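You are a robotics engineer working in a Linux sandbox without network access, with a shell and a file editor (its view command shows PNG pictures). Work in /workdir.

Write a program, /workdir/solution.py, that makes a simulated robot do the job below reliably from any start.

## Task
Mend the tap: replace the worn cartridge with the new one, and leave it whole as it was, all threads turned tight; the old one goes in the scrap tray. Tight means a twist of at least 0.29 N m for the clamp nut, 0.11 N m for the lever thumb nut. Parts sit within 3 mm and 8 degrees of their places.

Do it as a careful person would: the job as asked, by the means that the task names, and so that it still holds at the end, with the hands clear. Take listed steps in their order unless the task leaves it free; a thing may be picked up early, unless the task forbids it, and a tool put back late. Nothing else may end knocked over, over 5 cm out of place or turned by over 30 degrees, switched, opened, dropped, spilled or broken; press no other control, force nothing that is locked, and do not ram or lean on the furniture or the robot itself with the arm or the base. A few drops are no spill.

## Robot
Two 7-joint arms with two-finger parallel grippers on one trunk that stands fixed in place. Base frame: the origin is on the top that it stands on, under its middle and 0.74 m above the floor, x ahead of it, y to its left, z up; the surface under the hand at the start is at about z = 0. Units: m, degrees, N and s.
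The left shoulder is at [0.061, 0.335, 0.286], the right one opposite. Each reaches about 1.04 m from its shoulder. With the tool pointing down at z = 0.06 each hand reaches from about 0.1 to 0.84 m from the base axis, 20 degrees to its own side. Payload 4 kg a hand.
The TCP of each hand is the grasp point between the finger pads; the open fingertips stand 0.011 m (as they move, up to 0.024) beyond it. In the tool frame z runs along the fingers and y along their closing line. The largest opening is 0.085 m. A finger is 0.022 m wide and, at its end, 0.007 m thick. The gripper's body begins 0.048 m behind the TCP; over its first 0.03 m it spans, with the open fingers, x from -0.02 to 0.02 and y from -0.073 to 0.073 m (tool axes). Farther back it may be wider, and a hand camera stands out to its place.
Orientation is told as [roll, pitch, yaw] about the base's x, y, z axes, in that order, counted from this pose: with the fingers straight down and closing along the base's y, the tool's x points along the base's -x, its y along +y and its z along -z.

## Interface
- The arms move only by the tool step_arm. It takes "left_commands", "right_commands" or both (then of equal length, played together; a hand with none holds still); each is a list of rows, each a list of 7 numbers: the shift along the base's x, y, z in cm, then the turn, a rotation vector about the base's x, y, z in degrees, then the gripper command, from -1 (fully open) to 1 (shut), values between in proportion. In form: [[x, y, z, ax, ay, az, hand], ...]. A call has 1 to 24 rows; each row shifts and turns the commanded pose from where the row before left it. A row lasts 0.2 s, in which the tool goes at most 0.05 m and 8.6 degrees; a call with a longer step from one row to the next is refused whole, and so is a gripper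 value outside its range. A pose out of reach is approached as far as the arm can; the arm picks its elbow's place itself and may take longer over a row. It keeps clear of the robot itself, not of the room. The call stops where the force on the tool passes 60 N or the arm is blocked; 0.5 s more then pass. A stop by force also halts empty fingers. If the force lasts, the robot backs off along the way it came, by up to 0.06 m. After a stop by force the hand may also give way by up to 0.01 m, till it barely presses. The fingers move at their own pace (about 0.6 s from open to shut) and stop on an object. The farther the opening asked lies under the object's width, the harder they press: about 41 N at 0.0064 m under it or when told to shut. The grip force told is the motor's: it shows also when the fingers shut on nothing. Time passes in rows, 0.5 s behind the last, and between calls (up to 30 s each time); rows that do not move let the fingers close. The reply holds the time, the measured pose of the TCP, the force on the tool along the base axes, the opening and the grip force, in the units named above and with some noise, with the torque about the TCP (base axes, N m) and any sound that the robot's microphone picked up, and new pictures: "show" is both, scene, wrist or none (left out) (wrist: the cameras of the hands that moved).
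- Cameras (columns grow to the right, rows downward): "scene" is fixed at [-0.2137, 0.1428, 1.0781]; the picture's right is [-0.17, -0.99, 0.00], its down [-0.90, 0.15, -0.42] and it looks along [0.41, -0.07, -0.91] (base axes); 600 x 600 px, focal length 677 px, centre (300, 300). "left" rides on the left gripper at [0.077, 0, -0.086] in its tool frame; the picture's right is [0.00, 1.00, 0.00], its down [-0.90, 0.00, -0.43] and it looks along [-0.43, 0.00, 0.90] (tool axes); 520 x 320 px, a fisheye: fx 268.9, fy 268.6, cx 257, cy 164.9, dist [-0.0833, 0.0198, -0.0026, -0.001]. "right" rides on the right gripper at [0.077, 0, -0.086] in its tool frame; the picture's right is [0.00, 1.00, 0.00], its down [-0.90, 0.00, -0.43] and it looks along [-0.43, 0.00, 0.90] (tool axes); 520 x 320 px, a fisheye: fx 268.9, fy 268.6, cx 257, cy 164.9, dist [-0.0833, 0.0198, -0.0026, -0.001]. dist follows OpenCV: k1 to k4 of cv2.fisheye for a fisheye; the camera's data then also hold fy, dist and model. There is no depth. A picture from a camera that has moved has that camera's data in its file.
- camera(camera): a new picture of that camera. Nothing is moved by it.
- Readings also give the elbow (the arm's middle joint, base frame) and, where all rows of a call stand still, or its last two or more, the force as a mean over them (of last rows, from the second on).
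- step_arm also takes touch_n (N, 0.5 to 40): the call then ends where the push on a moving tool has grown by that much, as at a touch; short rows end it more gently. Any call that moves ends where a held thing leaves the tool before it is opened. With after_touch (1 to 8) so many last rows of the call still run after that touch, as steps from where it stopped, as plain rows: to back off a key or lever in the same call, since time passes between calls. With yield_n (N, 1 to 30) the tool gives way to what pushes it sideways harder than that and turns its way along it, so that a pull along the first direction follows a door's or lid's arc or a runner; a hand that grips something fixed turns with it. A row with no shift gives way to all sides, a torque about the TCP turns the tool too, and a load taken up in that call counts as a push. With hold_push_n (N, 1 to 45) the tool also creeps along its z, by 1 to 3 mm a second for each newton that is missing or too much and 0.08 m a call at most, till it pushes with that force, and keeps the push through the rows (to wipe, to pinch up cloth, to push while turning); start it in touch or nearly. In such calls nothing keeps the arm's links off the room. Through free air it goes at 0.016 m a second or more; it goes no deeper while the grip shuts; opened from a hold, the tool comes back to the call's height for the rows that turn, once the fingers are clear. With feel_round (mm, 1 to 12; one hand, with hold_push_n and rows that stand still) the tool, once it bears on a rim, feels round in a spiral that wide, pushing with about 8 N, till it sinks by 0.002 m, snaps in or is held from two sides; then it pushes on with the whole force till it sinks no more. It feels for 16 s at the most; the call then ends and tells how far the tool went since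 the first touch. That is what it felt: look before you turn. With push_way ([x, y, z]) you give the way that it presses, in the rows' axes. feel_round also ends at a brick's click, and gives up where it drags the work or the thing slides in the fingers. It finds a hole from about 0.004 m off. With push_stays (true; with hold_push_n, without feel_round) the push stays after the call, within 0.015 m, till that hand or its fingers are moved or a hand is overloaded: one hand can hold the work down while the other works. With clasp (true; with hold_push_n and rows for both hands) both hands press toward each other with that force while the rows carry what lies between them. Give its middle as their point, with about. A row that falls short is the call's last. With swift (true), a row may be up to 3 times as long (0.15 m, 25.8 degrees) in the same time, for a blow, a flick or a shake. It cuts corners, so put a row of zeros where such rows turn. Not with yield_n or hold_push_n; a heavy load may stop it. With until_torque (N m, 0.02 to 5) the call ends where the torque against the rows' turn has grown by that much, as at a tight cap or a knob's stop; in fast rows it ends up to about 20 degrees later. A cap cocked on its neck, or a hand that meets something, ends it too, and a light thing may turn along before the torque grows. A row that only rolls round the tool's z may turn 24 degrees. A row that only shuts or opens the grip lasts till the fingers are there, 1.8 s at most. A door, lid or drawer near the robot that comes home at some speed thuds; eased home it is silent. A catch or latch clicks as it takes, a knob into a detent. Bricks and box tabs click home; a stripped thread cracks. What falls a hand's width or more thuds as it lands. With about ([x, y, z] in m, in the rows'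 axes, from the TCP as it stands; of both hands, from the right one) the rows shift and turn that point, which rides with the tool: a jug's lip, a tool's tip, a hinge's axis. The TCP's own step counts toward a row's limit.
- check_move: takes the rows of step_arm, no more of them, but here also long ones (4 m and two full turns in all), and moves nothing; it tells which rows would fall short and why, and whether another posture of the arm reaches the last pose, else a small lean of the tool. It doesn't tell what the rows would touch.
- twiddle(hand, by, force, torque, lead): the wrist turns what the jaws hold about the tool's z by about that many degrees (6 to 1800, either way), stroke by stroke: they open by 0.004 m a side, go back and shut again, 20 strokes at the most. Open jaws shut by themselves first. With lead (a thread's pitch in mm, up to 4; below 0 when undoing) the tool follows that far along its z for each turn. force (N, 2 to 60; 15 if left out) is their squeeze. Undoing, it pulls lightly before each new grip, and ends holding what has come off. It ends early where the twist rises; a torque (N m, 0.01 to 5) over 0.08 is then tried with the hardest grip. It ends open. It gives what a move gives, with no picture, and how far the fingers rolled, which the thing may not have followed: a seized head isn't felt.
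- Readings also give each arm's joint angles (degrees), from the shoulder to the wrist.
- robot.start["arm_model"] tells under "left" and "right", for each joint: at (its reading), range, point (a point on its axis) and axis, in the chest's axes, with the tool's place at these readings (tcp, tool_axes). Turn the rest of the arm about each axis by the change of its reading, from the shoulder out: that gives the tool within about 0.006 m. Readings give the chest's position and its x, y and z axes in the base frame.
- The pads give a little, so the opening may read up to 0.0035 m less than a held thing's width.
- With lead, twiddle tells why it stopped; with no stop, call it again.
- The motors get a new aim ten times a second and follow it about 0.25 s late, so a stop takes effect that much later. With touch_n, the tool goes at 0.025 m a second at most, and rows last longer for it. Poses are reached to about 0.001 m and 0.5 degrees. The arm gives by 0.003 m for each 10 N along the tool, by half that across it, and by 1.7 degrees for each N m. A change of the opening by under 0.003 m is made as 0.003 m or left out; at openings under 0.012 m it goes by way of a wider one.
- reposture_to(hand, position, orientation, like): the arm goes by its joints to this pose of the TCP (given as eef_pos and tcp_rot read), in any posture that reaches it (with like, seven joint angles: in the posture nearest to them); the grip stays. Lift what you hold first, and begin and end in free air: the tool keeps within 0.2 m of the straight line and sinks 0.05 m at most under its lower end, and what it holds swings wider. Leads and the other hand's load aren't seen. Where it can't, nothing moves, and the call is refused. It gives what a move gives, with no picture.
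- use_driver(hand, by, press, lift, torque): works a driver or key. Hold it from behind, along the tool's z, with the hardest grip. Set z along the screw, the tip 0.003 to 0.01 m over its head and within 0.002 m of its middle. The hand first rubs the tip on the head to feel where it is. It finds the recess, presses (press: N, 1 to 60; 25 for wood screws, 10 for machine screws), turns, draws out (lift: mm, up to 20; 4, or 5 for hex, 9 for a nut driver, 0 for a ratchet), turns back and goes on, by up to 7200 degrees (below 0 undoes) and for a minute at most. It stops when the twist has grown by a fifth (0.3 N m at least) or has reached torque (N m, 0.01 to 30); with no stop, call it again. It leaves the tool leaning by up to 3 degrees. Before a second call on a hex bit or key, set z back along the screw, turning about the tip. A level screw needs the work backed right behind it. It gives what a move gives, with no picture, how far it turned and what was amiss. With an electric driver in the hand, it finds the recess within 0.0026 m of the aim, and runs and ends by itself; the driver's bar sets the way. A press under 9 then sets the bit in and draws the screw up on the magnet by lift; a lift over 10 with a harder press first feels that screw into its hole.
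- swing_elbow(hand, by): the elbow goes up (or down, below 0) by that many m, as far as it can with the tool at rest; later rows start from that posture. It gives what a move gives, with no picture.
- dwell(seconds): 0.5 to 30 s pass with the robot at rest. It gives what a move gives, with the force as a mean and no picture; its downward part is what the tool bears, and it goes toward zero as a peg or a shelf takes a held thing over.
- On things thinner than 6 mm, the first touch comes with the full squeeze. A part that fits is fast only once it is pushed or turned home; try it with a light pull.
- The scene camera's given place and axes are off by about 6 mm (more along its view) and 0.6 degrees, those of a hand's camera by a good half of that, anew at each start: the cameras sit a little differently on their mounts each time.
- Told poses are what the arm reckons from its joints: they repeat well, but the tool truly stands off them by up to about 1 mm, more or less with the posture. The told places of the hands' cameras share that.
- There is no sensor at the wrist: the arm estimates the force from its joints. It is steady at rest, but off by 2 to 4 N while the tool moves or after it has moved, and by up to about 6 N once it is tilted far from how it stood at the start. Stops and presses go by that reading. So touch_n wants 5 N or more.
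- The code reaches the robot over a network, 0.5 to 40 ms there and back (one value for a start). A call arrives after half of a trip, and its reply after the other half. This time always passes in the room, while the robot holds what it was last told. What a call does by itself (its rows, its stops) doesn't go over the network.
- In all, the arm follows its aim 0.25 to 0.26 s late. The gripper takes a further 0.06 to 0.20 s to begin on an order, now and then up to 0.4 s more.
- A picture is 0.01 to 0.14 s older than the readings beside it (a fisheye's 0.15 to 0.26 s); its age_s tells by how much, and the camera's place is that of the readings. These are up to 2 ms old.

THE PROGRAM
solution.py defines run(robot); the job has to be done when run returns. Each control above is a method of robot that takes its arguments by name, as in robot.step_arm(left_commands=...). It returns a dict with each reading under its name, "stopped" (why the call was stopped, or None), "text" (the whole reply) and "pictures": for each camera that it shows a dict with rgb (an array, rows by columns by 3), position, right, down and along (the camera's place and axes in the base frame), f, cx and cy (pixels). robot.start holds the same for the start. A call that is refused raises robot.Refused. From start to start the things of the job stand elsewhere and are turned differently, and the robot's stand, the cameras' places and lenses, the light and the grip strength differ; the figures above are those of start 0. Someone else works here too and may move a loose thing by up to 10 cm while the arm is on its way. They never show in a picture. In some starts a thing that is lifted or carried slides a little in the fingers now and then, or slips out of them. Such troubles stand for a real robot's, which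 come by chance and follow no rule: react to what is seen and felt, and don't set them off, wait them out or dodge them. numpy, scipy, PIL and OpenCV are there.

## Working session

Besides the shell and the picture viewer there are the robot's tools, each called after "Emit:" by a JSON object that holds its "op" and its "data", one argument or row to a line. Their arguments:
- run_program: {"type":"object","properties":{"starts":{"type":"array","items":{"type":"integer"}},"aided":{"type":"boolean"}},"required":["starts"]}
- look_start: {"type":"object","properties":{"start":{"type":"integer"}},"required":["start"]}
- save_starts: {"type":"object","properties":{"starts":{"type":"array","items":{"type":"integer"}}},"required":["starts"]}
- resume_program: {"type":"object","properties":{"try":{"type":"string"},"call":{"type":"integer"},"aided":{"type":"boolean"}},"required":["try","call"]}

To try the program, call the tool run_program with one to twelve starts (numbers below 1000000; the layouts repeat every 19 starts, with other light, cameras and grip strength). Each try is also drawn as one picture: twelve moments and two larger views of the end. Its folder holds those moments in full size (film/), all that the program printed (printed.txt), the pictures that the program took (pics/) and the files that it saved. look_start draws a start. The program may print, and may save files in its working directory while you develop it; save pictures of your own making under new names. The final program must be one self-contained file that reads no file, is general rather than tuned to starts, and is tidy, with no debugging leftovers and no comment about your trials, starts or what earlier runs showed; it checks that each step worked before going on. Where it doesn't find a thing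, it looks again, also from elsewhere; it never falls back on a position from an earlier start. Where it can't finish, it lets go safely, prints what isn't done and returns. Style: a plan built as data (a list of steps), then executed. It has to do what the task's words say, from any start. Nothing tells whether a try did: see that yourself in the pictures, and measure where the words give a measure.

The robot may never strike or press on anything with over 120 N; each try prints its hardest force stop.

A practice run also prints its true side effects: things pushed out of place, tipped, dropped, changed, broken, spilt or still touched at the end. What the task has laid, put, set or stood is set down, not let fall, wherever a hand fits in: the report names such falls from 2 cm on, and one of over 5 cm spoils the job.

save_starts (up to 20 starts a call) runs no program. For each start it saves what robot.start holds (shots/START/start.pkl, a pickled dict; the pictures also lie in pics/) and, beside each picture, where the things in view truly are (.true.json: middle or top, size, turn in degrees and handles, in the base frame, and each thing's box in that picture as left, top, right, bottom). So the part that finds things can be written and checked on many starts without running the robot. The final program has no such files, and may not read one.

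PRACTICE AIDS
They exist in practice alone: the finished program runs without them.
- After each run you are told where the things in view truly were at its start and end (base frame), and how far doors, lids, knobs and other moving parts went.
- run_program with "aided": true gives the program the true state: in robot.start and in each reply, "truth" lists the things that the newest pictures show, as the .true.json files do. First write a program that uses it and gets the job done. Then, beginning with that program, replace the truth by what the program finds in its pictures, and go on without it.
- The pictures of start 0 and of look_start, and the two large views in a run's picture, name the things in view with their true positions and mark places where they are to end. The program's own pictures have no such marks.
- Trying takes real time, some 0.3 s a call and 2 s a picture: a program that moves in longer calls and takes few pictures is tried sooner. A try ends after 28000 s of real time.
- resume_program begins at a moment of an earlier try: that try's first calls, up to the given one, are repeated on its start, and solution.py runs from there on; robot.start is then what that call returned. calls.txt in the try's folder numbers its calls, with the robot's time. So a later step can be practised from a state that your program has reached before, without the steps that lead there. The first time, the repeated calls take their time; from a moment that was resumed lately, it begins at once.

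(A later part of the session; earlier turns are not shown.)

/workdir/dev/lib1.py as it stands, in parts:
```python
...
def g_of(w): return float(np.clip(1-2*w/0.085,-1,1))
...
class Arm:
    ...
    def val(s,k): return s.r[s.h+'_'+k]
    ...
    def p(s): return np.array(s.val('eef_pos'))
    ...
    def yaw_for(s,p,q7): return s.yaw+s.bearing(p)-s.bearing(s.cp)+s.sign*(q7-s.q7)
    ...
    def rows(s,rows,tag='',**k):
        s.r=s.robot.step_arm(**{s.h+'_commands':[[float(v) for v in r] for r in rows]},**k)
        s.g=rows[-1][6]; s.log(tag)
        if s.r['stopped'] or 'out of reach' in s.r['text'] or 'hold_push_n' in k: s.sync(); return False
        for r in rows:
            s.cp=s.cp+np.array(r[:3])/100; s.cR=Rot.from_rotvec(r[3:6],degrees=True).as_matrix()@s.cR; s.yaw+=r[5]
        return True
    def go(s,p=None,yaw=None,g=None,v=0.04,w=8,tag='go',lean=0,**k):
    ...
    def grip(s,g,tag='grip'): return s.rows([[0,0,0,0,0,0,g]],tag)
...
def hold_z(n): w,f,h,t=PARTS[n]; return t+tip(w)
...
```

```bash
cd /workdir; cat shots/10/pics/000_scene.true.json | head -120; ls runs/016_start10 runs/011_start10; cat dev/mo.py
```

```text
{"time_s": 0.0, "things": [{"name": "new cartridge", "centre": [0.194, 0.137, 0.044], "size": [0.042, 0.035, 0.088], "yaw": -50.0, "tilt": 0, "foot_top_z": [0.0, 0.089], "box": [248, 329, 274, 360]}, {"name": "tap lever", "centre": [0.295, 0.23, 0.163], "size": [0.04, 0.1, 0.018], "yaw": -90.0, "tilt": 0, "foot_top_z": [0.154, 0.172], "box": [168, 203, 202, 274]}, {"name": "tap dome", "centre": [0.325, 0.23, 0.131], "size": [0.055, 0.055, 0.038], "yaw": -90.0, "tilt": 0, "foot_top_z": [0.112, 0.151], "box": [167, 204, 212, 249]}, {"name": "lever cap", "centre": [0.325, 0.23, 0.181], "size": [0.037, 0.037, 0.017], "yaw": -90.0, "tilt":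 0, "foot_top_z": [0.173, 0.19], "box": [167, 193, 199, 225]}, {"name": "scrap tray", "top": [0.196, -0.109, 0.004], "size": [0.126, 0.126], "yaw": -120.0}, {"name": "leaflet", "centre": [0.605, 0.162, 0.133], "size": [0.42, 0.193, 0.265], "yaw": -92.0, "tilt": 0, "foot_top_z": [0.0, 0.265], "box": [92, 0, 400, 153]}, {"name": "scrap tray", "centre": [0.196, -0.109, 0.018], "size": [0.14, 0.14, 0.035], "yaw": -120.0, "tilt": 0, "foot_top_z": [0.0, 0.035], "box": [372, 282, 507, 416]}]}runs/011_start10:
calls.txt
film
film.png
held_cap.pkl
held_cap.png
held_clamp.pkl
held_clamp.png
held_dome.pkl
held_dome.png
held_ring.pkl
held_ring.png
held_tap l.pkl
held_tap l.png
held_thumb.pkl
held_thumb.png
held_worn.pkl
held_worn.png
new0.pkl
new0.png
new1.pkl
new1.png
new2.pkl
new2.png
pics
printed.txt
solution.py
table_cap.pkl
table_cap.png
table_clamp.pkl
table_clamp.png
table_dome.pkl
table_dome.png
table_ring.pkl
table_ring.png
table_tap l.pkl
table_tap l.png
table_thumb.pkl
table_thumb.png
table_worn.pkl
table_worn.png
tap_cap.pkl
tap_cap.png
tap_clamp.pkl
tap_clamp.png
tap_dome.pkl
tap_dome.png
tap_ring.pkl
tap_ring.png
tap_tap l.pkl
tap_tap l.png
tap_thumb.pkl
tap_thumb.png
tap_worn.pkl
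tap_worn.png

runs/016_start10:
calls.txt
film
film.png
pics
printed.txt
solution.py
import sys,cv2,numpy as np
# mo.py out cols scale [crop=x0,y0,x1,y1] files...
out,cols,sc=sys.argv[1],int(sys.argv[2]),float(sys.argv[3]); fs=sys.argv[4:]
crop=None
if fs[0].startswith('crop='): crop=[int(v) for v in fs[0][5:].split(',')]; fs=fs[1:]
ims=[]
for f in fs:
    im=cv2.imread(f)
    if crop: im=im[crop[1]:crop[3],crop[0]:crop[2]]
    im=cv2.resize(im,None,fx=sc,fy=sc,interpolation=cv2.INTER_CUBIC)
    p=f.split('/'); cv2.putText(im,(p[1][:3]+':' if len(p)>2 else '')+p[-1][:-4],(3,14),0,0.5,(0,255,255),1)
    ims.append(im)
H=max(i.shape[0] for i in ims);W=max(i.shape[1] for i in ims)
ims=[cv2.copyMakeBorder(i,0,H-i.shape[0],0,W-i.shape[1],0) for i in ims]
while len(ims)%cols: ims.append(ims[0]*0)
cv2.imwrite(out,np.vstack([np.hstack(ims[i:i+cols]) for i in range(0,len(ims),cols)]))
```

```bash
cd /workdir; python dev/mo.py dev/a.png 3 1.0 runs/011_start10/tap_*.png runs/011_start10/new*.png; python dev/mo.py dev/b.png 3 1.0 runs/011_start10/held_*.png runs/011_start10/table_*.png; tail -30 runs/016_start10/printed.txt
```

```text
0 0 [  0.4  -0.2 187. ]  [  0.7   0.  177.5] -89.9 -0.01 [ 0.7  0.6 -0.3] 0.0191 [0.325, 0.23, 0.183] -134.0 1 []
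1.5 0 [  2.1  -0.3 186.9]  [ 1.300e+00 -1.000e-01  1.819e+02] -89.9 0.02 [-0.2 -1.3 -0.6] 0.0191 [0.326, 0.23, 0.188] -134.0 0 ['stopped in row 10 (right hand): the force on the t']
-1.5 0 [ -1.1   0.2 187.7]  [1.000e-01 4.000e-01 1.814e+02] -89.9 -0.07 [ 0.5 -1.4 -1.2] 0.0191 [0.324, 0.231, 0.187] -134.0 1 ['stopped in row 10 (right hand): the force on the t']
2.5 0 [  1.6  -0.6 187. ]  [1.600e+00 1.000e-01 1.816e+02] -89.9 -0.09 [ 1.3 -1.1 -2. ] 0.0191 [0.326, 0.23, 0.187] -134.0 0 ['stopped in row 10 (right hand): the force on the t']
-2.5 0 [ -2.6  -0.5 186.5]  [-2.300e+00 -1.000e-01  1.831e+02] -89.9 0.06 [ 1.8  0.1 -1.5] 0.0191 [0.322, 0.23, 0.189] -134.0 0 ['stopped in row 9 (right hand): the force on the to']
0 1 [  0.2   0.6 186.8]  [1.000e-01 5.000e-01 1.815e+02] -89.9 -0.09 [ 0.6  0.  -0.5] 0.0191 [0.324, 0.231, 0.187] -134.0 0 ['stopped in row 10 (right hand): the force on the t']
0 -1 [-1.000e-01 -3.000e-01  1.871e+02]  [ 1.000e-01 -2.000e-01  1.781e+02] -89.9 -0.07 [ 0.  -0.1 -0.1] 0.0191 [0.324, 0.23, 0.184] -134.0 0 []
0 2 [  0.    2.2 187.6]  [-1.000e-01  2.500e+00  1.833e+02] -89.9 -0.04 [1.6 0.1 0. ] 0.0191 [0.324, 0.233, 0.189] -134.0 0 ['stopped in row 9 (right hand): the force on the to']
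0 -2 [ -0.4  -2.1 186.8]  [  0.   -1.5 182.3] -89.9 0.02 [2.1 2.  4.5] 0.0191 [0.324, 0.229, 0.188] -134.0 0 []
0 0 [-1.000e-01  0.000e+00  1.865e+02]  [  0.    0.  177.7] -89.9 0.05 [-0.2  1.3  0.1] 0.0191 [0.324, 0.23, 0.184] -134.0 0 []
on [  0.8  -0.3 174.8] -89.9 -0.05 [ 1.3  0.3 -4.1] 0.0191 [0.325, 0.23, 0.181] -134.0 0 ['stopped in row 12 (right hand): the force on the t']
```

View /workdir/dev/a.png

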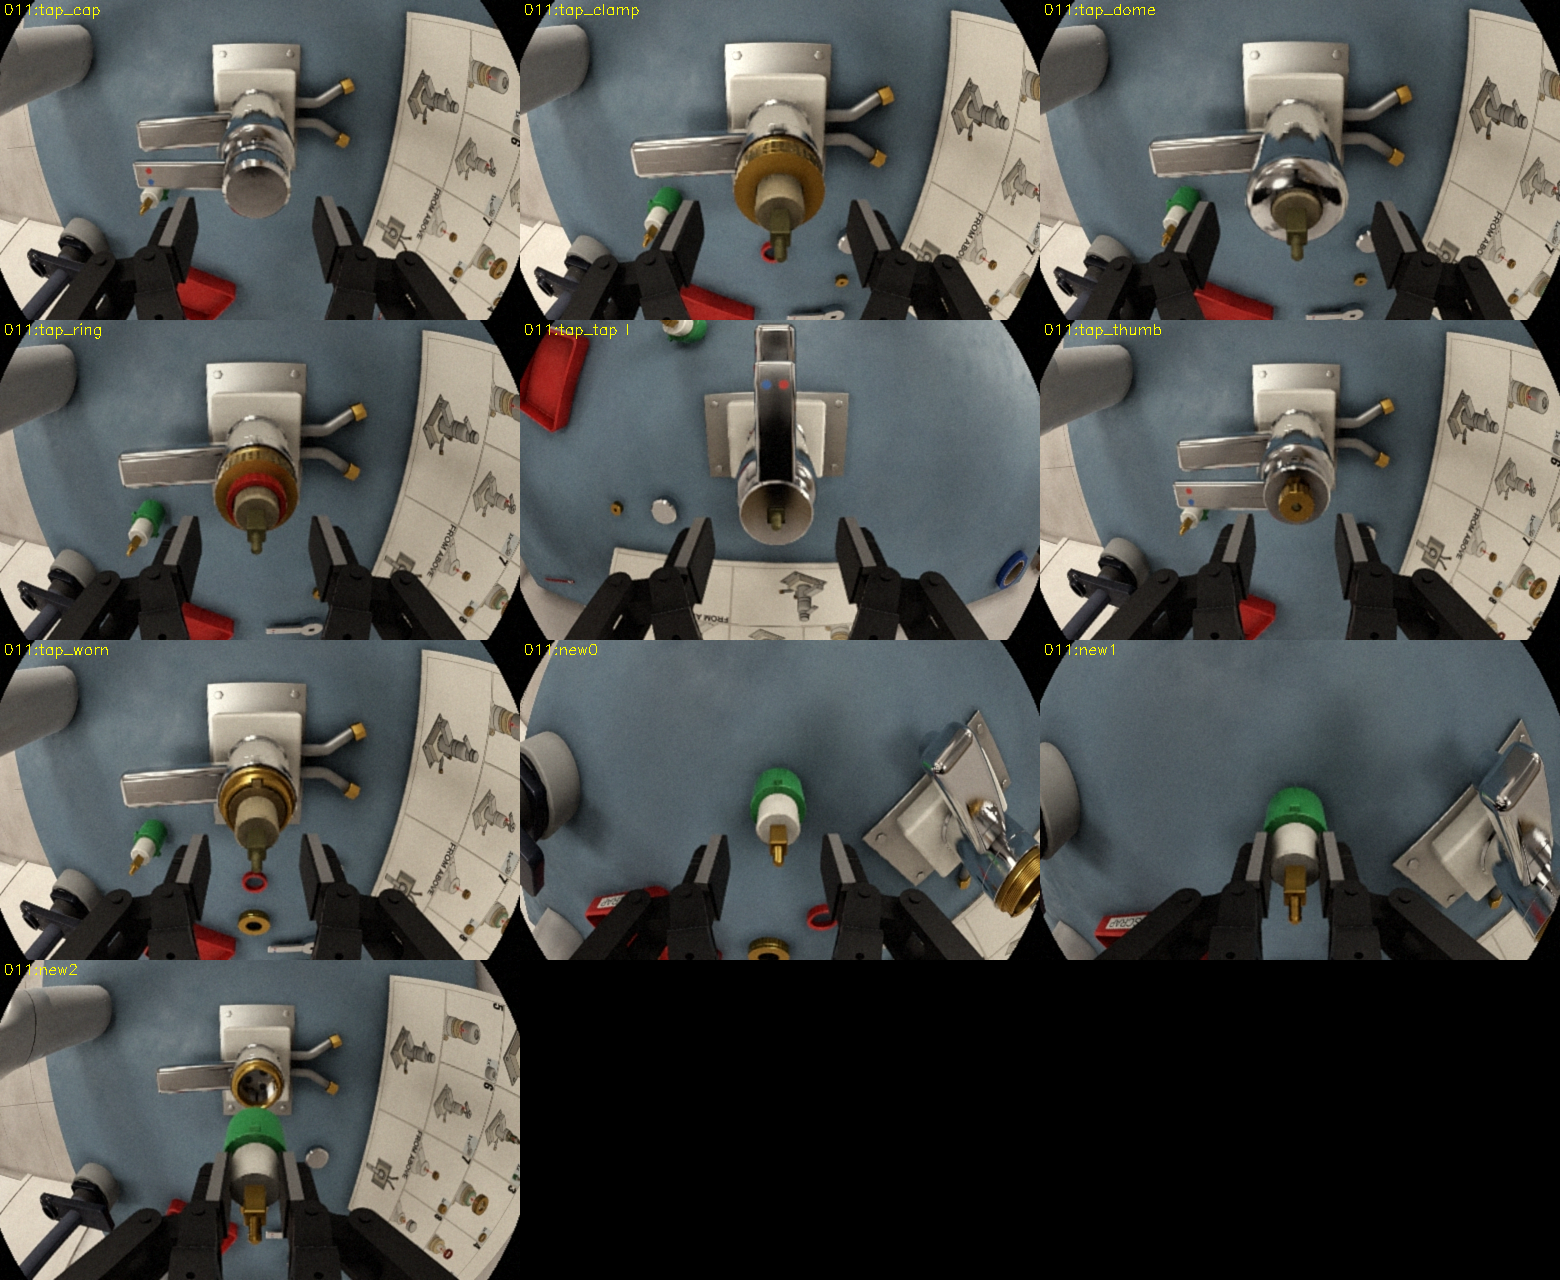

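View /workdir/dev/b.png

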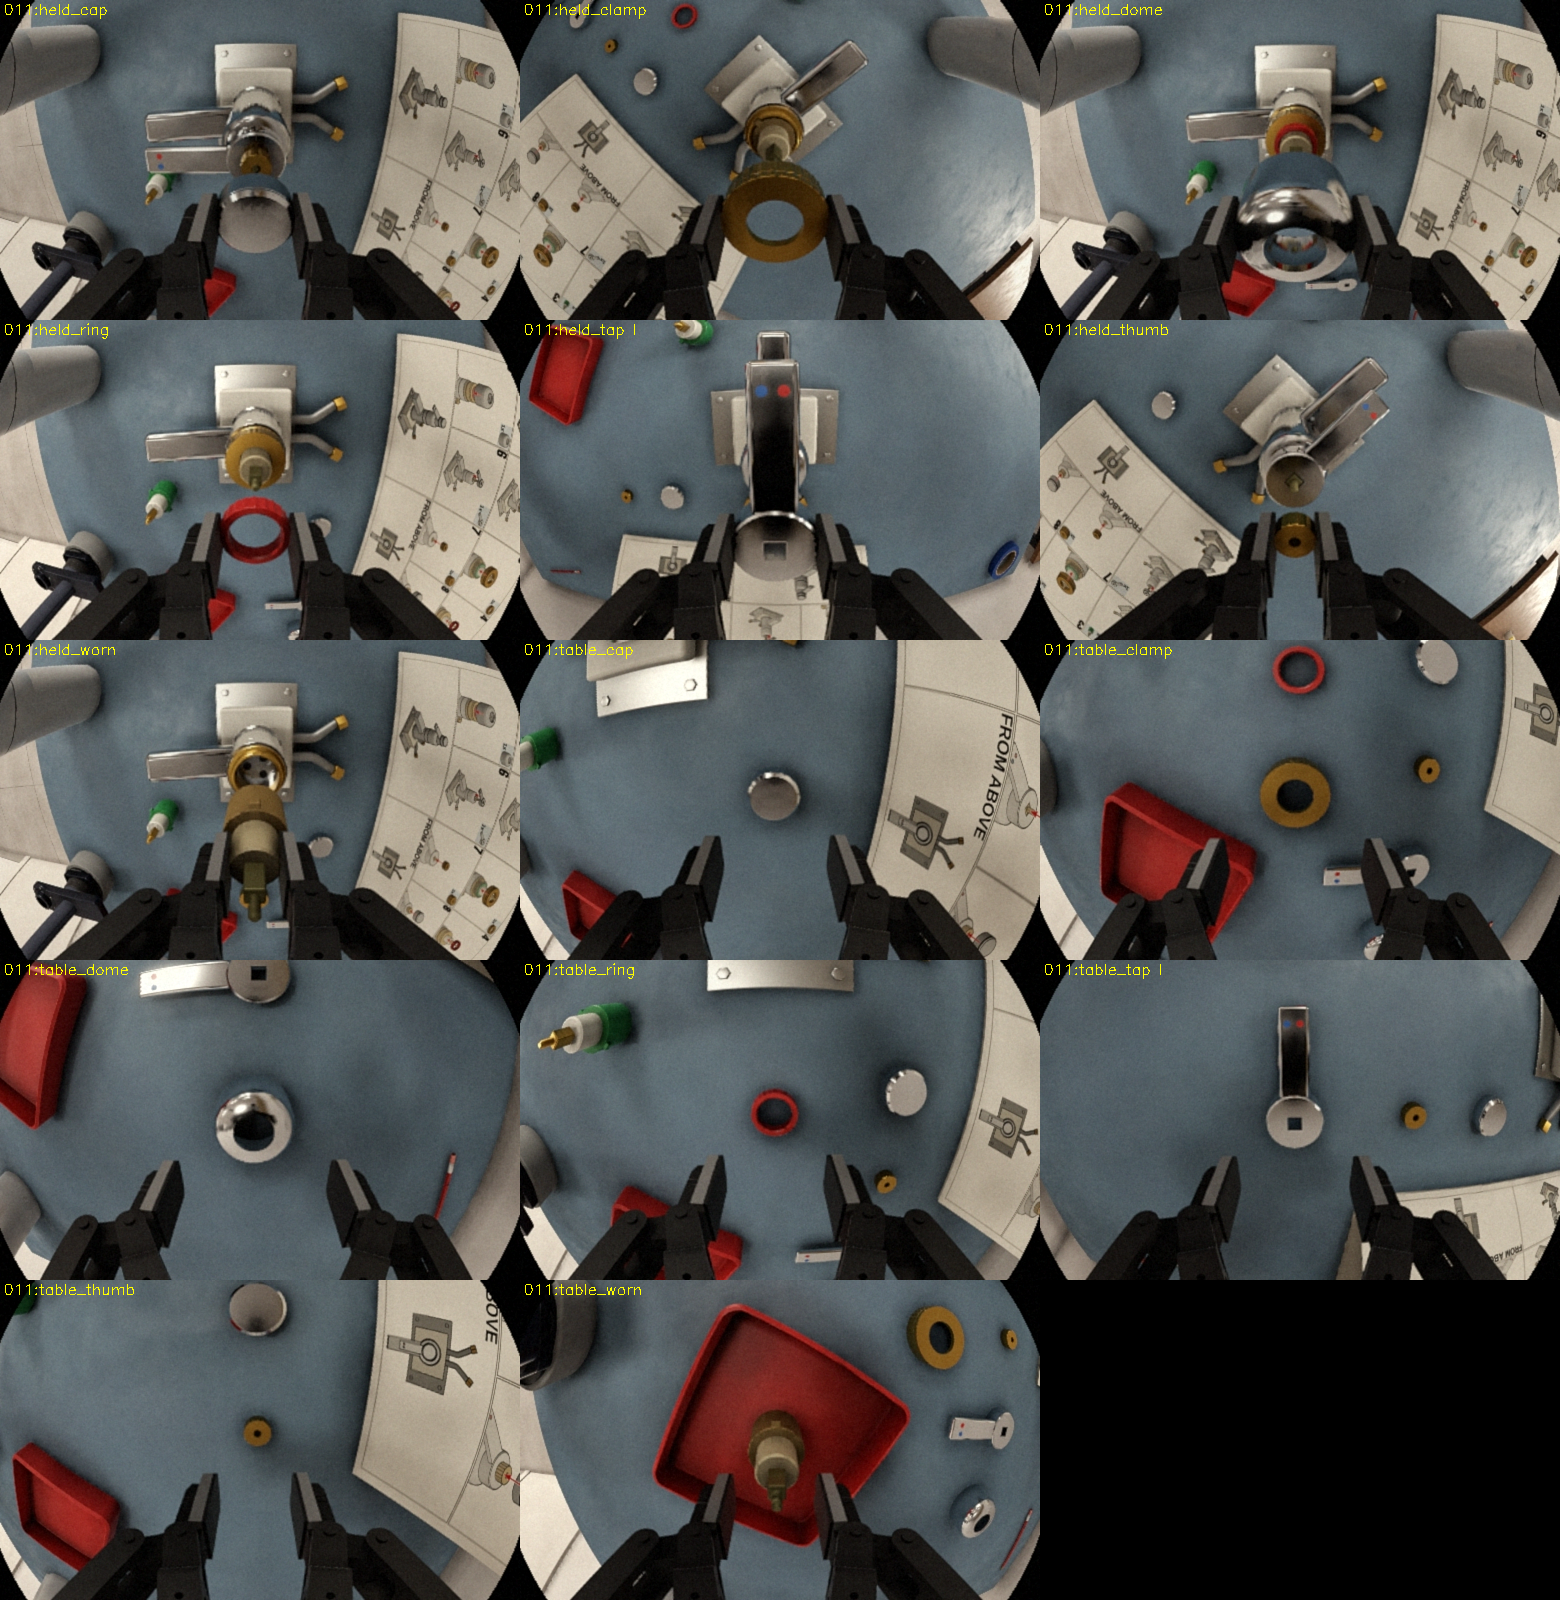

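View /workdir/dev/m0.png

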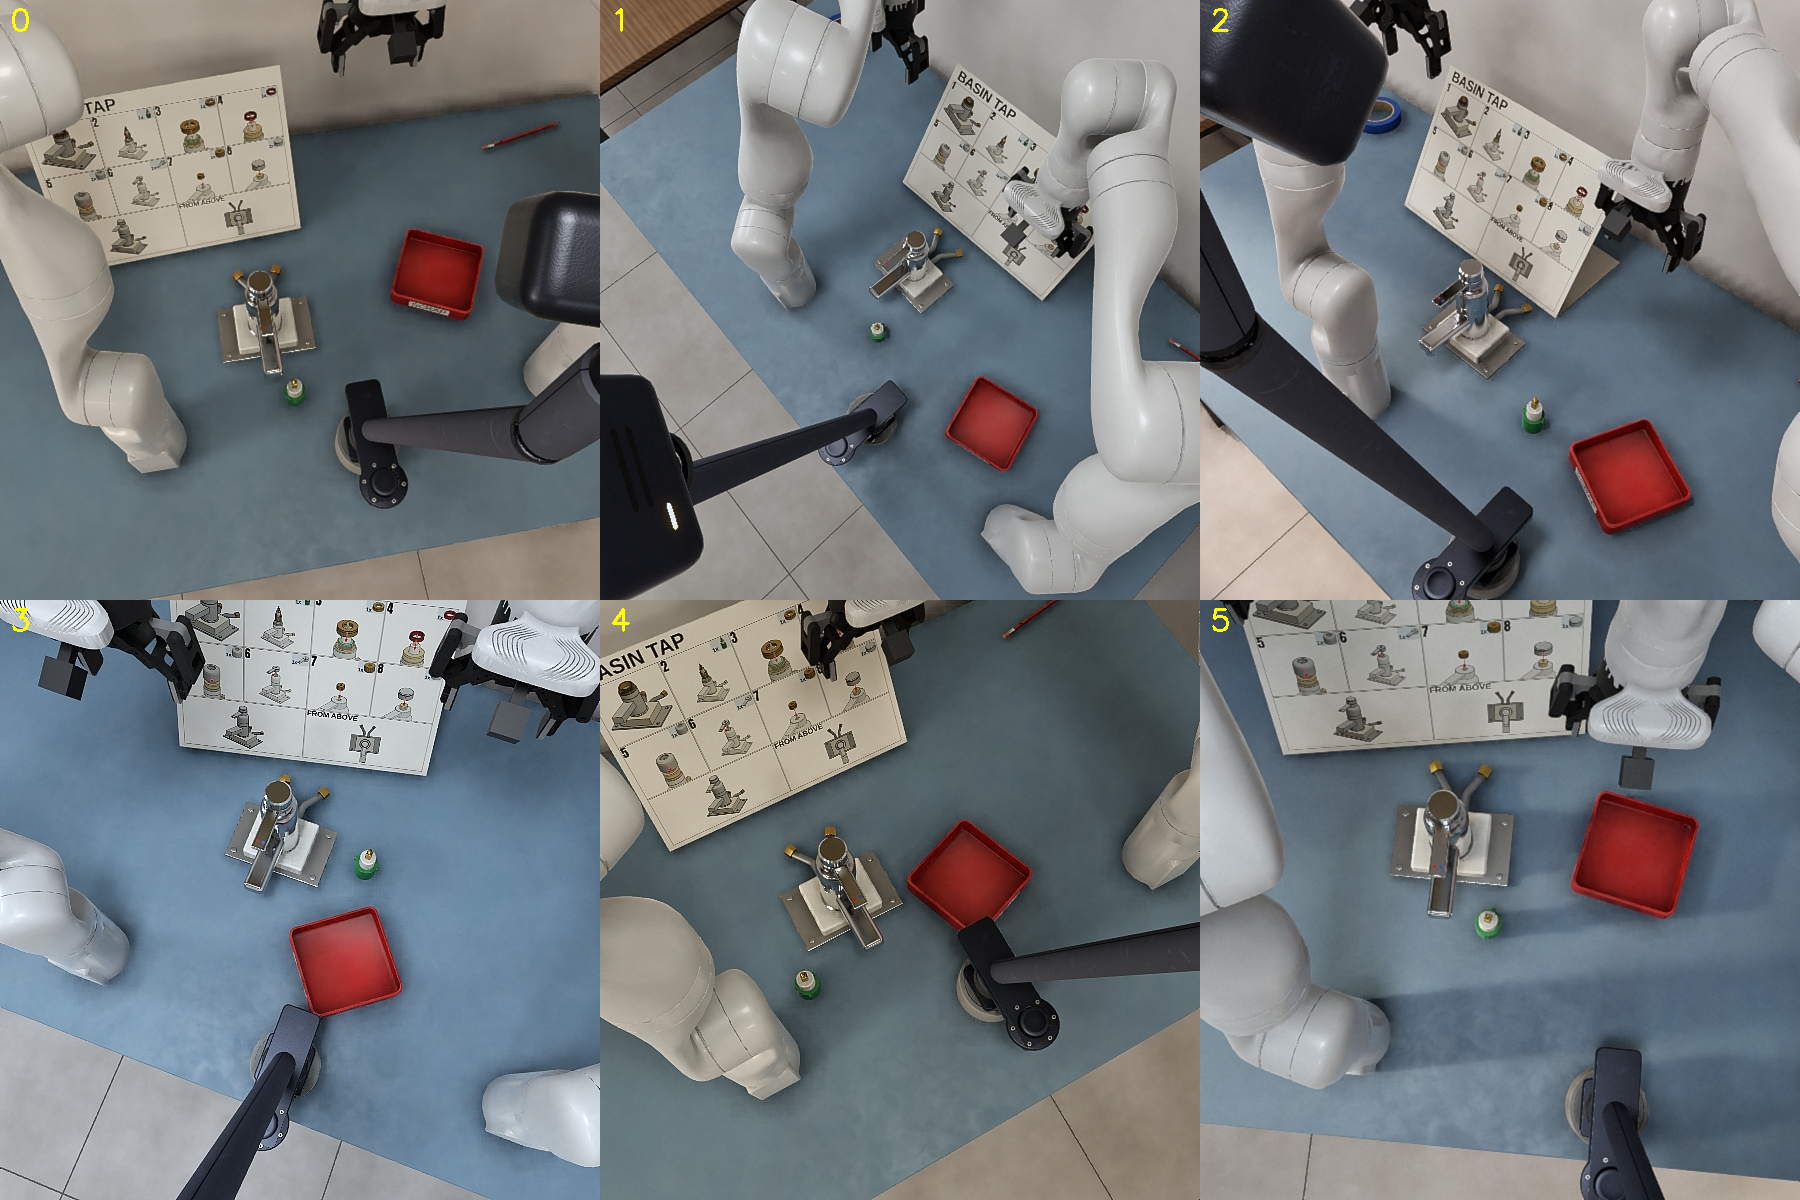

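```bash
cd /workdir; sed -n '/^def run/,$p' runs/014_start10/solution.py; tail -40 runs/014_start10/printed.txt | cut -c1-200; sed -n '/^def run/,$p' runs/011_start10/solution.py; tail -5 runs/016_start10/calls.txt
```

```text
def run(robot):
    a=Arm(robot,'right'); X,Y=0.325,0.23; a.g=1
    n='clamp'; a.log=lambda t='':None
    def rep(t):
        P=a.robot.camera(camera='right'); th=[x for x in P['truth'] if 'clamp' in x['name']][0]
        print(t,a.val('tcp_rot')[2],a.val('ft_torque')[2],a.F,a.val('opening'),th['yaw'],th['foot_top_z'],[l for l in a.r['text'].split('\n') if 'heard' in l or 'stopped' in l])
    a.go(a.cp-[0,0,0.001],a.yaw-240,w=15,until_torque=0.3); rep('s1')
    a.grip(g_of(0.062)); a.go(yaw=a.yaw_for(a.cp,90)); a.grip(1); rep('grip')
    a.go(a.cp-[0,0,0.001],a.yaw-240,w=8,until_torque=0.3); rep('s2')
    if not a.r['stopped']:
        a.grip(g_of(0.062)); a.go(yaw=a.yaw_for(a.cp,90)); a.grip(1); rep('grip')
        a.go(a.cp-[0,0,0.001],a.yaw-240,w=8,until_torque=0.3); rep('s3')
    a.grip(g_of(0.062)); a.go(yaw=a.yaw_for(a.cp,90)); a.grip(1); rep('grip')
    for i in range(24):
        a.go(yaw=a.yaw-(2 if i<10 else 6),w=2.1); rep('t')
s1 112.5 -0.01 [ 2.2 -6.4  0.8] 0.0493 -118.0 [0.12, 0.136] []
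grip -38.7 -0.05 [ 1.3 -1.1  2. ] 0.0487 -118.0 [0.12, 0.136] []
s2 80.9 0.08 [ 1.8 -4.6  0. ] 0.0487 2.0 [0.119, 0.135] []
grip -22.9 -0.05 [-0.2 -3.6 -0.4] 0.0496 2.0 [0.119, 0.135] []
s3 -136.3 -0.07 [ 0.  -4.6 -1.2] 0.0487 -105.0 [0.119, 0.135] ['stopped in row 16 (right hand): the torque grew by the amount asked; the commanded pose is now the measured one']
grip -2.6 -0.08 [ 1.3 -5.   1.7] 0.0487 -105.0 [0.119, 0.135] []
t -4.6 0.13 [ 0.6 -5.   0.1] 0.0487 -107.0 [0.119, 0.135] []
t -6.2 0.21 [ 1.4 -4.1  0.7] 0.0487 -108.0 [0.119, 0.135] []
t -8.0 0.1 [-0.3 -6.   0. ] 0.0487 -110.0 [0.119, 0.135] []
t -9.8 0.29 [ 1.2 -3.  -0.7] 0.0487 -111.0 [0.119, 0.135] []
t -11.7 0.58 [ 0.3 -5.4  0.2] 0.0484 -113.0 [0.119, 0.135] []
t -13.5 0.63 [ 0.3 -4.  -0.7] 0.0487 -114.0 [0.119, 0.135] []
t -15.4 0.77 [ 0.4 -5.3 -0.7] 0.0487 -116.0 [0.119, 0.135] []
t -17.1 0.85 [ 0.5 -5.9 -0.5] 0.0487 -117.0 [0.119, 0.135] []
t -18.8 0.93 [-0.8 -5.7 -0.2] 0.0487 -118.0 [0.119, 0.135] []
t -20.9 1.07 [-0.6 -6.2 -0.3] 0.0487 -120.0 [0.119, 0.135] []
t -27.5 0.75 [ 0.1 -6.  -1.3] 0.0496 -120.0 [0.119, 0.135] []
t -33.7 0.37 [-1.9 -4.9 -1.5] 0.0496 -120.0 [0.119, 0.135] []
t -40.2 0.21 [-1.8 -4.7 -0.9] 0.0487 -120.0 [0.119, 0.135] []
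t -44.5 0.97 [-1.1 -3.8  0.1] 0.0487 -120.0 [0.119, 0.135] []
t -51.3 0.57 [-1.1 -3.6 -1. ] 0.0496 -121.0 [0.119, 0.135] []
t -58.0 0.22 [-2.4 -2.7 -0.8] 0.0493 -121.0 [0.119, 0.135] []
t -63.6 0.24 [-2.8 -2.6 -0.1] 0.0487 -121.0 [0.119, 0.135] []
t -68.7 0.95 [-2.8 -3.1 -0.5] 0.0493 -121.0 [0.119, 0.135] []
t -75.7 0.58 [-1.8 -0.9 -0.9] 0.0496 -121.0 [0.119, 0.135] []
t -82.1 0.36 [-3.4 -1.  -1.3] 0.0493 -121.0 [0.119, 0.135] []
t -87.5 0.63 [-2.8 -0.6 -0.3] 0.0484 -121.0 [0.119, 0.135] []
t -93.2 0.69 [-2.4 -1.  -0.7] 0.0493 -121.0 [0.119, 0.135] []
t -99.5 0.46 [-3.3 -1.3 -1.4] 0.0496 -122.0 [0.119, 0.135] []
t -106.5 0.09 [-2.   0.7 -1.7] 0.0493 -122.0 [0.119, 0.135] []
def run(robot):
    T={t['name']:t for t in robot.start['truth']}
    X,Y=T['lever cap']['centre'][:2]
    b=Arm(robot,'left'); p=(0.25,0.68,0.40); b.go(p,b.yaw_for(p,np.clip(b.q7,-90,90)))
    a=Arm(robot,'right'); a.r=b.r
    spots={'cap':(0.42,0.08),'thumb':(0.42,-0.01),'tap lever':(0.42,-0.1),'dome':(0.42,-0.2),'ring':(0.32,0.06),'clamp':(0.32,-0.03)}
    def park(n,xy,yaw):
        a.z(0.25); a.go((*xy,0.25),yaw); a.z(hold_z(n)+0.01); a.z(hold_z(n)-0.005,v=0.002,touch_n=5,tag='touch')
        a.grip(g_of(PARTS[n][0]+0.015)); a.z(0.10); only(a.pic('table_'+n[:5]),n); a.z(0.25)
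    def unscrew(n,pitch):
        w=PARTS[n][0]
        for k in range(10):
            a.go(yaw=a.yaw_for(a.cp,-135),g=g_of(w+0.012)); a.grip(1)
            a.go(a.cp+[0,0,pitch*270/360],a.yaw+270,w=20,tag='turn')
            z0=a.p[2]; a.z(a.cp[2]+0.003,tag='lift')
            if a.p[2]-z0>0.0017: return
            a.z(a.cp[2]-0.003); a.grip(g_of(w+0.012))
    for n in ['cap','thumb','tap lever','dome','ring','clamp','worn']:
        w,f,h,t=PARTS[n]; print('##',n)
        yaw=a.easy((X,Y),{'tap lever':0}.get(n,-90))
        a.go((X,Y,0.25),yaw,g=g_of(min(0.085,w+0.02))); a.z(f+hold_z(n)+0.03); a.pic('tap_'+n[:5]); a.z(f+hold_z(n))
        if n=='thumb': unscrew(n,0.0008)
        elif n=='clamp': unscrew(n,0.0015)
        else: a.grip(1)
        a.z(a.cp[2]+0.015,v=0.003,tag='pull'); a.z(0.25); only(a.pic('held_'+n[:5]),n)
        xy=spots.get(n,T['scrap tray'].get('top',T['scrap tray'].get('centre'))[:2])
        park(n,xy,a.easy(xy,0 if n=='tap lever' else -90))
    c=T['new cartridge']; xy=c['centre'][:2]
    a.go((*xy,0.25),a.easy(xy,c['yaw'],180),g=g_of(0.045)); a.z(0.10); a.pic('new0'); a.z(hold_z('new')); a.grip(1); a.pic('new1'); a.z(0.28)
    a.go((X,Y,0.28),a.easy((X,Y),-90,180)); only(a.pic('new2'),'new')
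411 564.4 s camera
412 565.1 s step_arm
413 565.8 s step_arm
414 568.8 s step_arm
415 568.9 s camera
```

Emit:
{"op": "save_starts", "data": {
  "starts": [19,20,21,22,23,24,25,26,27,28,29,30,31,32,33,34,35,36,37,38]
}}

```text
shots/19: start.pkl, pics/000_scene.true.json, pics/000_right.true.json, pics/000_left.true.json
shots/20: start.pkl, pics/000_scene.true.json, pics/000_right.true.json, pics/000_left.true.json
shots/21: start.pkl, pics/000_scene.true.json, pics/000_right.true.json, pics/000_left.true.json
shots/22: start.pkl, pics/000_scene.true.json, pics/000_right.true.json, pics/000_left.true.json
shots/23: start.pkl, pics/000_scene.true.json, pics/000_right.true.json, pics/000_left.true.json
shots/24: start.pkl, pics/000_scene.true.json, pics/000_right.true.json, pics/000_left.true.json
shots/25: start.pkl, pics/000_scene.true.json, pics/000_right.true.json, pics/000_left.true.json
shots/26: start.pkl, pics/000_scene.true.json, pics/000_right.true.json, pics/000_left.true.json
shots/27: start.pkl, pics/000_scene.true.json, pics/000_right.true.json, pics/000_left.true.json
shots/28: start.pkl, pics/000_scene.true.json, pics/000_right.true.json, pics/000_left.true.json
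shots/29: start.pkl, pics/000_scene.true.json, pics/000_right.true.json, pics/000_left.true.json
shots/30: start.pkl, pics/000_scene.true.json, pics/000_right.true.json, pics/000_left.true.json
shots/31: start.pkl, pics/000_scene.true.json, pics/000_right.true.json, pics/000_left.true.json
shots/32: start.pkl, pics/000_scene.true.json, pics/000_right.true.json, pics/000_left.true.json
shots/33: start.pkl, pics/000_scene.true.json, pics/000_right.true.json, pics/000_left.true.json
shots/34: start.pkl, pics/000_scene.true.json, pics/000_right.true.json, pics/000_left.true.json
shots/35: start.pkl, pics/000_scene.true.json, pics/000_right.true.json, pics/000_left.true.json
shots/36: start.pkl, pics/000_scene.true.json, pics/000_right.true.json, pics/000_left.true.json
shots/37: start.pkl, pics/000_scene.true.json, pics/000_right.true.json, pics/000_left.true.json
shots/38: start.pkl, pics/000_scene.true.json, pics/000_right.true.json, pics/000_left.true.json
```

```bash
cd /workdir; cat > dev/lay.py <<'E'
import json,pickle,numpy as np
for s in sorted(range(39),key=lambda s:(s%19,s)):
    T={}
    for c in ['scene','left','right']:
        for t in json.load(open(f'shots/{s}/pics/000_{c}.true.json'))['things']:
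            if 'centre' in t: T[t['name']]=t
    st=pickle.load(open(f'shots/{s}/start.pkl','rb'))
    f=lambda n:(f"{T[n]['centre'][0]:.3f} {T[n]['centre'][1]:6.3f} {T[n]['yaw']:5.0f}" if n in T else '-'*18)
    print(f'{s:2d}',f('lever cap'),'|',f('new cartridge'),'|',f('scrap tray'),'|',f('leaflet'),'| R',np.round(st['right_eef_pos'],2),round(st['right_tcp_rot'][2]),'L',np.round(st['left_eef_pos'],2),round(st['left_tcp_rot'][2]))
E
python dev/lay.py
cat dev/lib1.py > solution.py; cat >> solution.py <<'E'
def run(robot):
    a=Arm(robot,'right'); X,Y=0.325,0.23; a.g=1
    a.log=lambda t='':None
    def rep(t,n='thumb'):
        P=a.robot.camera(camera='right'); th=[x for x in P['truth'] if n in x['name']][0]
        print(t,round(a.p[2]*1000,1),a.val('tcp_rot')[2],a.val('ft_torque')[2],a.F,a.val('opening'),a.val('grasp_force'),th['yaw'],th['foot_top_z'],[l[:60] for l in a.r['text'].split('\n') if 'heard' in l or 'stopped' in l])
    H=hold_z('thumb')
    rep('0')
    for k in range(8):
        if k:
            a.grip(g_of(0.03)); a.go(yaw=a.yaw_for(a.cp,135)); a.grip(1); rep('grip')
        a.go(a.cp-[0,0,0.0006],a.yaw-(270 if k else 180),w=12,until_torque=0.1); rep('s')
        if a.r['stopped']: print('calls',k)
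E
```

```text
 0 0.225  0.130   -90 | 0.097  0.100    -7 | ------------------ | 0.498  0.252   -87 | R [ 0.37 -0.05  0.45] 0 L [0.46 0.44 0.34] 0
19 0.225  0.130   -90 | 0.097  0.100    -7 | 0.273 -0.185  -116 | 0.498  0.252   -87 | R [ 0.37 -0.07  0.41] 0 L [0.49 0.4  0.35] 0
38 0.225  0.130   -90 | 0.097  0.100    -7 | 0.273 -0.185  -116 | 0.498  0.252   -87 | R [ 0.37 -0.05  0.42] 0 L [0.31 0.22 0.42] 0
 1 0.275  0.180   -90 | 0.126  0.127  -168 | 0.173 -0.164   -74 | 0.521  0.163   -86 | R [0.38 0.02 0.34] 0 L [0.42 0.4  0.35] 0
20 0.275  0.180   -90 | 0.126  0.127  -168 | ------------------ | 0.521  0.163   -85 | R [0.46 0.02 0.39] 0 L [0.4  0.43 0.36] 0
 2 0.275  0.280   -90 | 0.213  0.089   -91 | 0.238 -0.078  -117 | 0.508  0.402   -92 | R [0.37 0.06 0.32] 0 L [0.38 0.49 0.41] 0
21 0.275  0.280   -90 | 0.213  0.089   -91 | 0.238 -0.077  -117 | 0.508  0.402   -92 | R [0.37 0.05 0.32] 0 L [0.39 0.43 0.35] 0
 3 0.325  0.130   -90 | 0.330 -0.011    83 | ------------------ | ------------------ | R [ 0.37 -0.09  0.44] 0 L [0.28 0.25 0.44] 0
22 0.325  0.130   -90 | 0.330 -0.011    83 | 0.173 -0.030  -143 | 0.570  0.172   -77 | R [ 0.45 -0.11  0.32] 0 L [0.31 0.21 0.43] 0
 4 0.225  0.130   -90 | 0.125  0.233   169 | 0.158 -0.054   -69 | 0.517  0.119   -90 | R [0.38 0.   0.32] 0 L [0.36 0.48 0.4 ] 0
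23 0.225  0.130   -90 | 0.125  0.233   169 | 0.158 -0.054   -69 | 0.517  0.119   -90 | R [0.38 0.03 0.32] 0 L [0.37 0.46 0.35] 0
 5 0.325  0.230   -90 | 0.219  0.170   166 | 0.331 -0.015    78 | 0.561  0.286   -80 | R [0.37 0.05 0.34] 0 L [0.43 0.46 0.4 ] 0
24 0.325  0.230   -90 | 0.219  0.170   166 | 0.331 -0.015    78 | 0.561  0.286   -80 | R [0.37 0.06 0.43] 0 L [0.35 0.41 0.42] 0
 6 0.225  0.230   -90 | 0.109  0.124   -61 | 0.308 -0.084  -125 | 0.480  0.265   -86 | R [0.38 0.   0.44] 0 L [0.33 0.43 0.44] 0
25 0.225  0.230   -90 | 0.109  0.124   -61 | 0.308 -0.084  -125 | 0.480  0.265   -86 | R [0.38 0.01 0.36] 0 L [0.31 0.45 0.41] 0
 7 0.275  0.230   -90 | 0.281  0.367  -147 | 0.267 -0.066    -9 | 0.560  0.298   -90 | R [0.37 0.07 0.42] 0 L [0.31 0.45 0.43] 0
26 0.275  0.230   -90 | 0.281  0.367  -147 | 0.267 -0.066    -9 | 0.560  0.298   -90 | R [0.38 0.01 0.35] 0 L [0.41 0.47 0.41] 0
 8 0.325  0.080   -90 | 0.345 -0.052    24 | 0.335 -0.269   -70 | 0.592  0.194   -91 | R [ 0.34 -0.17  0.44] 0 L [0.44 0.15 0.35] 0
27 0.325  0.080   -90 | 0.345 -0.052    24 | 0.335 -0.269   -70 | 0.592  0.194   -91 | R [ 0.34 -0.15  0.4 ] 0 L [0.35 0.14 0.4 ] 0
 9 0.175  0.230   -90 | 0.141  0.085    65 | 0.195 -0.069   141 | 0.432  0.245   -86 | R [0.37 0.06 0.35] 0 L [0.41 0.59 0.37] 0
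28 0.175  0.230   -90 | 0.141  0.085    65 | 0.195 -0.069   141 | 0.432  0.245   -86 | R [0.38 0.02 0.35] 0 L [0.29 0.46 0.43] 0
10 0.325  0.230   -90 | 0.194  0.137   -50 | 0.196 -0.109  -120 | 0.605  0.162   -92 | R [0.38 0.02 0.39] 0 L [0.36 0.52 0.36] 0
29 0.325  0.230   -90 | 0.194  0.137   -50 | 0.196 -0.109  -120 | 0.605  0.162   -92 | R [0.37 0.06 0.32] 0 L [0.42 0.47 0.39] 0
11 0.325  0.130   -90 | 0.374 -0.004   131 | 0.205 -0.092    46 | 0.587  0.241   -95 | R [ 0.37 -0.09  0.35] 0 L [0.33 0.18 0.42] 0
30 0.325  0.130   -90 | 0.374 -0.004   131 | 0.205 -0.092    46 | 0.587  0.241   -95 | R [ 0.45 -0.11  0.32] 0 L [0.46 0.3  0.37] 0
12 0.275  0.180   -90 | 0.280  0.033    16 | 0.282 -0.142   -87 | 0.524  0.102   -93 | R [ 0.37 -0.05  0.42] 0 L [0.28 0.25 0.43] 0
31 0.275  0.180   -90 | 0.280  0.033    16 | 0.282 -0.142   -87 | 0.524  0.102   -93 | R [ 0.46 -0.03  0.4 ] 0 L [0.33 0.32 0.42] 0
13 0.275  0.230   -90 | 0.249  0.056   171 | ------------------ | 0.496  0.186   -93 | R [0.37 0.07 0.38] 0 L [0.39 0.43 0.36] 0
32 0.275  0.230   -90 | 0.249  0.056   171 | 0.168 -0.097   -86 | 0.496  0.186   -93 | R [0.37 0.05 0.32] 0 L [0.36 0.51 0.37] 0
14 0.325  0.180   -90 | 0.244 -0.057   -70 | 0.435 -0.159  -108 | 0.587  0.263   -93 | R [ 0.37 -0.09  0.43] 0 L [0.36 0.28 0.38] 0
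33 0.325  0.180   -90 | 0.244 -0.057   -70 | 0.435 -0.159  -108 | 0.587  0.263   -93 | R [ 0.37 -0.08  0.41] 0 L [0.49 0.32 0.34] 0
15 0.225  0.080   -90 | 0.174 -0.082  -130 | 0.271 -0.239   -76 | 0.505  0.034   -92 | R [ 0.32 -0.2   0.45] 0 L [0.36 0.1  0.4 ] 0
34 0.225  0.080   -90 | 0.174 -0.082  -130 | 0.271 -0.239   -76 | 0.505  0.034   -92 | R [ 0.35 -0.15  0.43] 0 L [0.36 0.11 0.35] 0
16 0.275  0.180   -90 | 0.278  0.033  -134 | 0.272 -0.113  -105 | 0.559  0.122   -92 | R [ 0.46 -0.04  0.39] 0 L [0.35 0.29 0.41] 0
35 0.275  0.180   -90 | 0.278  0.033  -134 | 0.272 -0.113  -105 | 0.559  0.122   -92 | R [ 0.38 -0.03  0.32] 0 L [0.29 0.24 0.45] 0
17 0.325  0.230   -90 | 0.338  0.065   109 | 0.185  0.007  -113 | 0.551  0.136  -104 | R [0.37 0.05 0.32] 0 L [0.36 0.48 0.37] 0
36 0.325  0.230   -90 | 0.338  0.065   109 | 0.185  0.007  -113 | 0.551  0.136  -104 | R [0.37 0.06 0.35] 0 L [0.43 0.46 0.36] 0
18 0.325  0.080   -90 | 0.253 -0.061   -29 | 0.284 -0.225   -97 | 0.555  0.029  -100 | R [ 0.33 -0.18  0.39] 0 L [0.43 0.16 0.36] 0
37 0.325  0.080   -90 | 0.253 -0.061   -29 | 0.284 -0.225   -97 | 0.555  0.029  -100 | R [ 0.33 -0.19  0.45] 0 L [0.36 0.11 0.36] 0
```

Emit:
{"op": "resume_program", "data": {
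  "try": "runs/016_start10",
  "call": 415,
  "aided": true
}}

```text
start 10: the program ran to its end; ended at 648 s after 45 calls; force stops 0; side effects: wr tap thumb is still touched; picture: runs/018_start10/film.png
truly, at the start (base frame, m): new cartridge middle [0.194, 0.137, 0.044], turned -50.0 degrees; tap lever middle [0.295, 0.23, 0.163], turned -90.0 degrees; tap dome middle [0.325, 0.23, 0.131], turned -90.0 degrees; lever cap middle [0.325, 0.23, 0.181], turned -90.0 degrees; scrap tray top [0.196, -0.109, 0.004], turned -120.0 degrees; leaflet middle [0.605, 0.162, 0.133], turned -92.0 degrees; scrap tray middle [0.196, -0.109, 0.018], turned -120.0 degrees
truly, at the end (base frame, m): new cartridge middle [0.325, 0.23, 0.139], turned -90.0 degrees; tap lever middle [0.295, 0.23, 0.163], turned -90.0 degrees; tap dome middle [0.325, 0.23, 0.133], turned -90.0 degrees; lever thumb nut middle [0.325, 0.23, 0.177], turned 106.0 degrees; lever cap middle [0.42, 0.08, 0.009], turned -90.0 degrees; worn cartridge middle [0.197, -0.109, 0.048], turned -90.0 degrees; scrap tray top [0.196, -0.109, 0.004], turned -120.0 degrees; leaflet middle [0.605, 0.162, 0.133], turned -92.0 degrees; scrap tray middle [0.196, -0.109, 0.018], turned -120.0 degrees
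0 201.1 -89.9 -0.04 [ 1.4  0.2 -4.1] 0.0191 49.6 -134.0 [0.175, 0.186] []
s 202.9 145.6 0.08 [ 0.4  1.1 -0.7] 0.0191 50.5 101.0 [0.177, 0.188] ['stopped in row 12 (right hand): the torque grew by the amoun']
calls 0
grip 202.0 11.9 -0.05 [ 1.8 -0.7 -1.4] 0.02 49.7 101.0 [0.175, 0.186] []
s 201.9 -126.5 -0.03 [ 1.1  0.4 -0.9] 0.02 50.1 -38.0 [0.175, 0.186] ['stopped in row 14 (right hand): the torque grew by the amoun']
calls 1
grip 202.2 32.6 -0.01 [ 0.3 -1.   0.8] 0.0197 49.6 -38.0 [0.175, 0.186] []
s 201.4 122.4 -0.08 [-2.1 -1.  -0.1] 0.0197 49.4 50.0 [0.174, 0.185] []
grip 201.8 25.9 0.02 [ 1.9 -0.7 -1.9] 0.02 49.5 50.0 [0.174, 0.185] []
s 201.4 116.1 -0.03 [ 1.   0.4 -0.4] 0.02 49.5 140.0 [0.174, 0.185] []
grip 201.9 26.5 0.01 [-0.1 -1.6 -1.2] 0.0197 50.0 140.0 [0.174, 0.185] []
s 201.5 116.3 -0.01 [-1.7 -2.2 -0.8] 0.0197 49.8 -131.0 [0.173, 0.184] []
grip 201.8 27.3 0.03 [ 0.2 -1.2 -0.5] 0.0197 49.8 -131.0 [0.173, 0.184] []
s 201.2 117.1 -0.07 [-1.2 -0.5 -0.8] 0.0197 49.7 -43.0 [0.172, 0.183] []
grip 201.6 28.0 -0.07 [ 1.  -2.1 -0.1] 0.0197 49.7 -43.0 [0.172, 0.183] []
s 201.5 -3.4 -0.07 [ 1.5 -1.5  0.5] 0.0197 50.1 -75.0 [0.172, 0.183] ['stopped in row 5 (right hand): the torque grew by the amount']
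calls 6
grip 201.2 44.9 -0.06 [-1.6  1.9 -0.5] 0.02 49.6 -75.0 [0.172, 0.183] []
s 200.8 -134.3 -0.16 [-1.3 -0.9 -1.9] 0.02 49.8 106.0 [0.172, 0.183] ['stopped in row 16 (right hand): the torque grew by the amoun']
calls 7
```

```bash
cd /workdir; tail -2 runs/018_start10/calls.txt; cat dev/lib1.py > solution.py; cat >> solution.py <<'E'
def run(robot):
    a=Arm(robot,'right'); X,Y=0.325,0.23; a.g=1
    a.log=lambda t='':None
    def rep(t,n='thumb'):
        P=a.robot.camera(camera='right'); th=[x for x in P['truth'] if n in x['name']][0]
        print(t,round(a.p[2]*1000,1),a.val('tcp_rot')[2],a.val('ft_torque')[2],a.F,a.val('opening'),a.val('grasp_force'),th['yaw'],th['foot_top_z'],[l[:60] for l in a.r['text'].split('\n') if 'heard' in l or 'stopped' in l])
    a.grip(g_of(0.03)); a.go(yaw=a.yaw_for(a.cp,135)); a.grip(1); rep('grip')
    for i in range(30):
        a.go(yaw=a.yaw-6,w=3.1); a.rows([[0,0,0,0,0,0,1]]*5); rep('t')
E
```

```text
459 647.7 s step_arm
460 647.8 s camera
```

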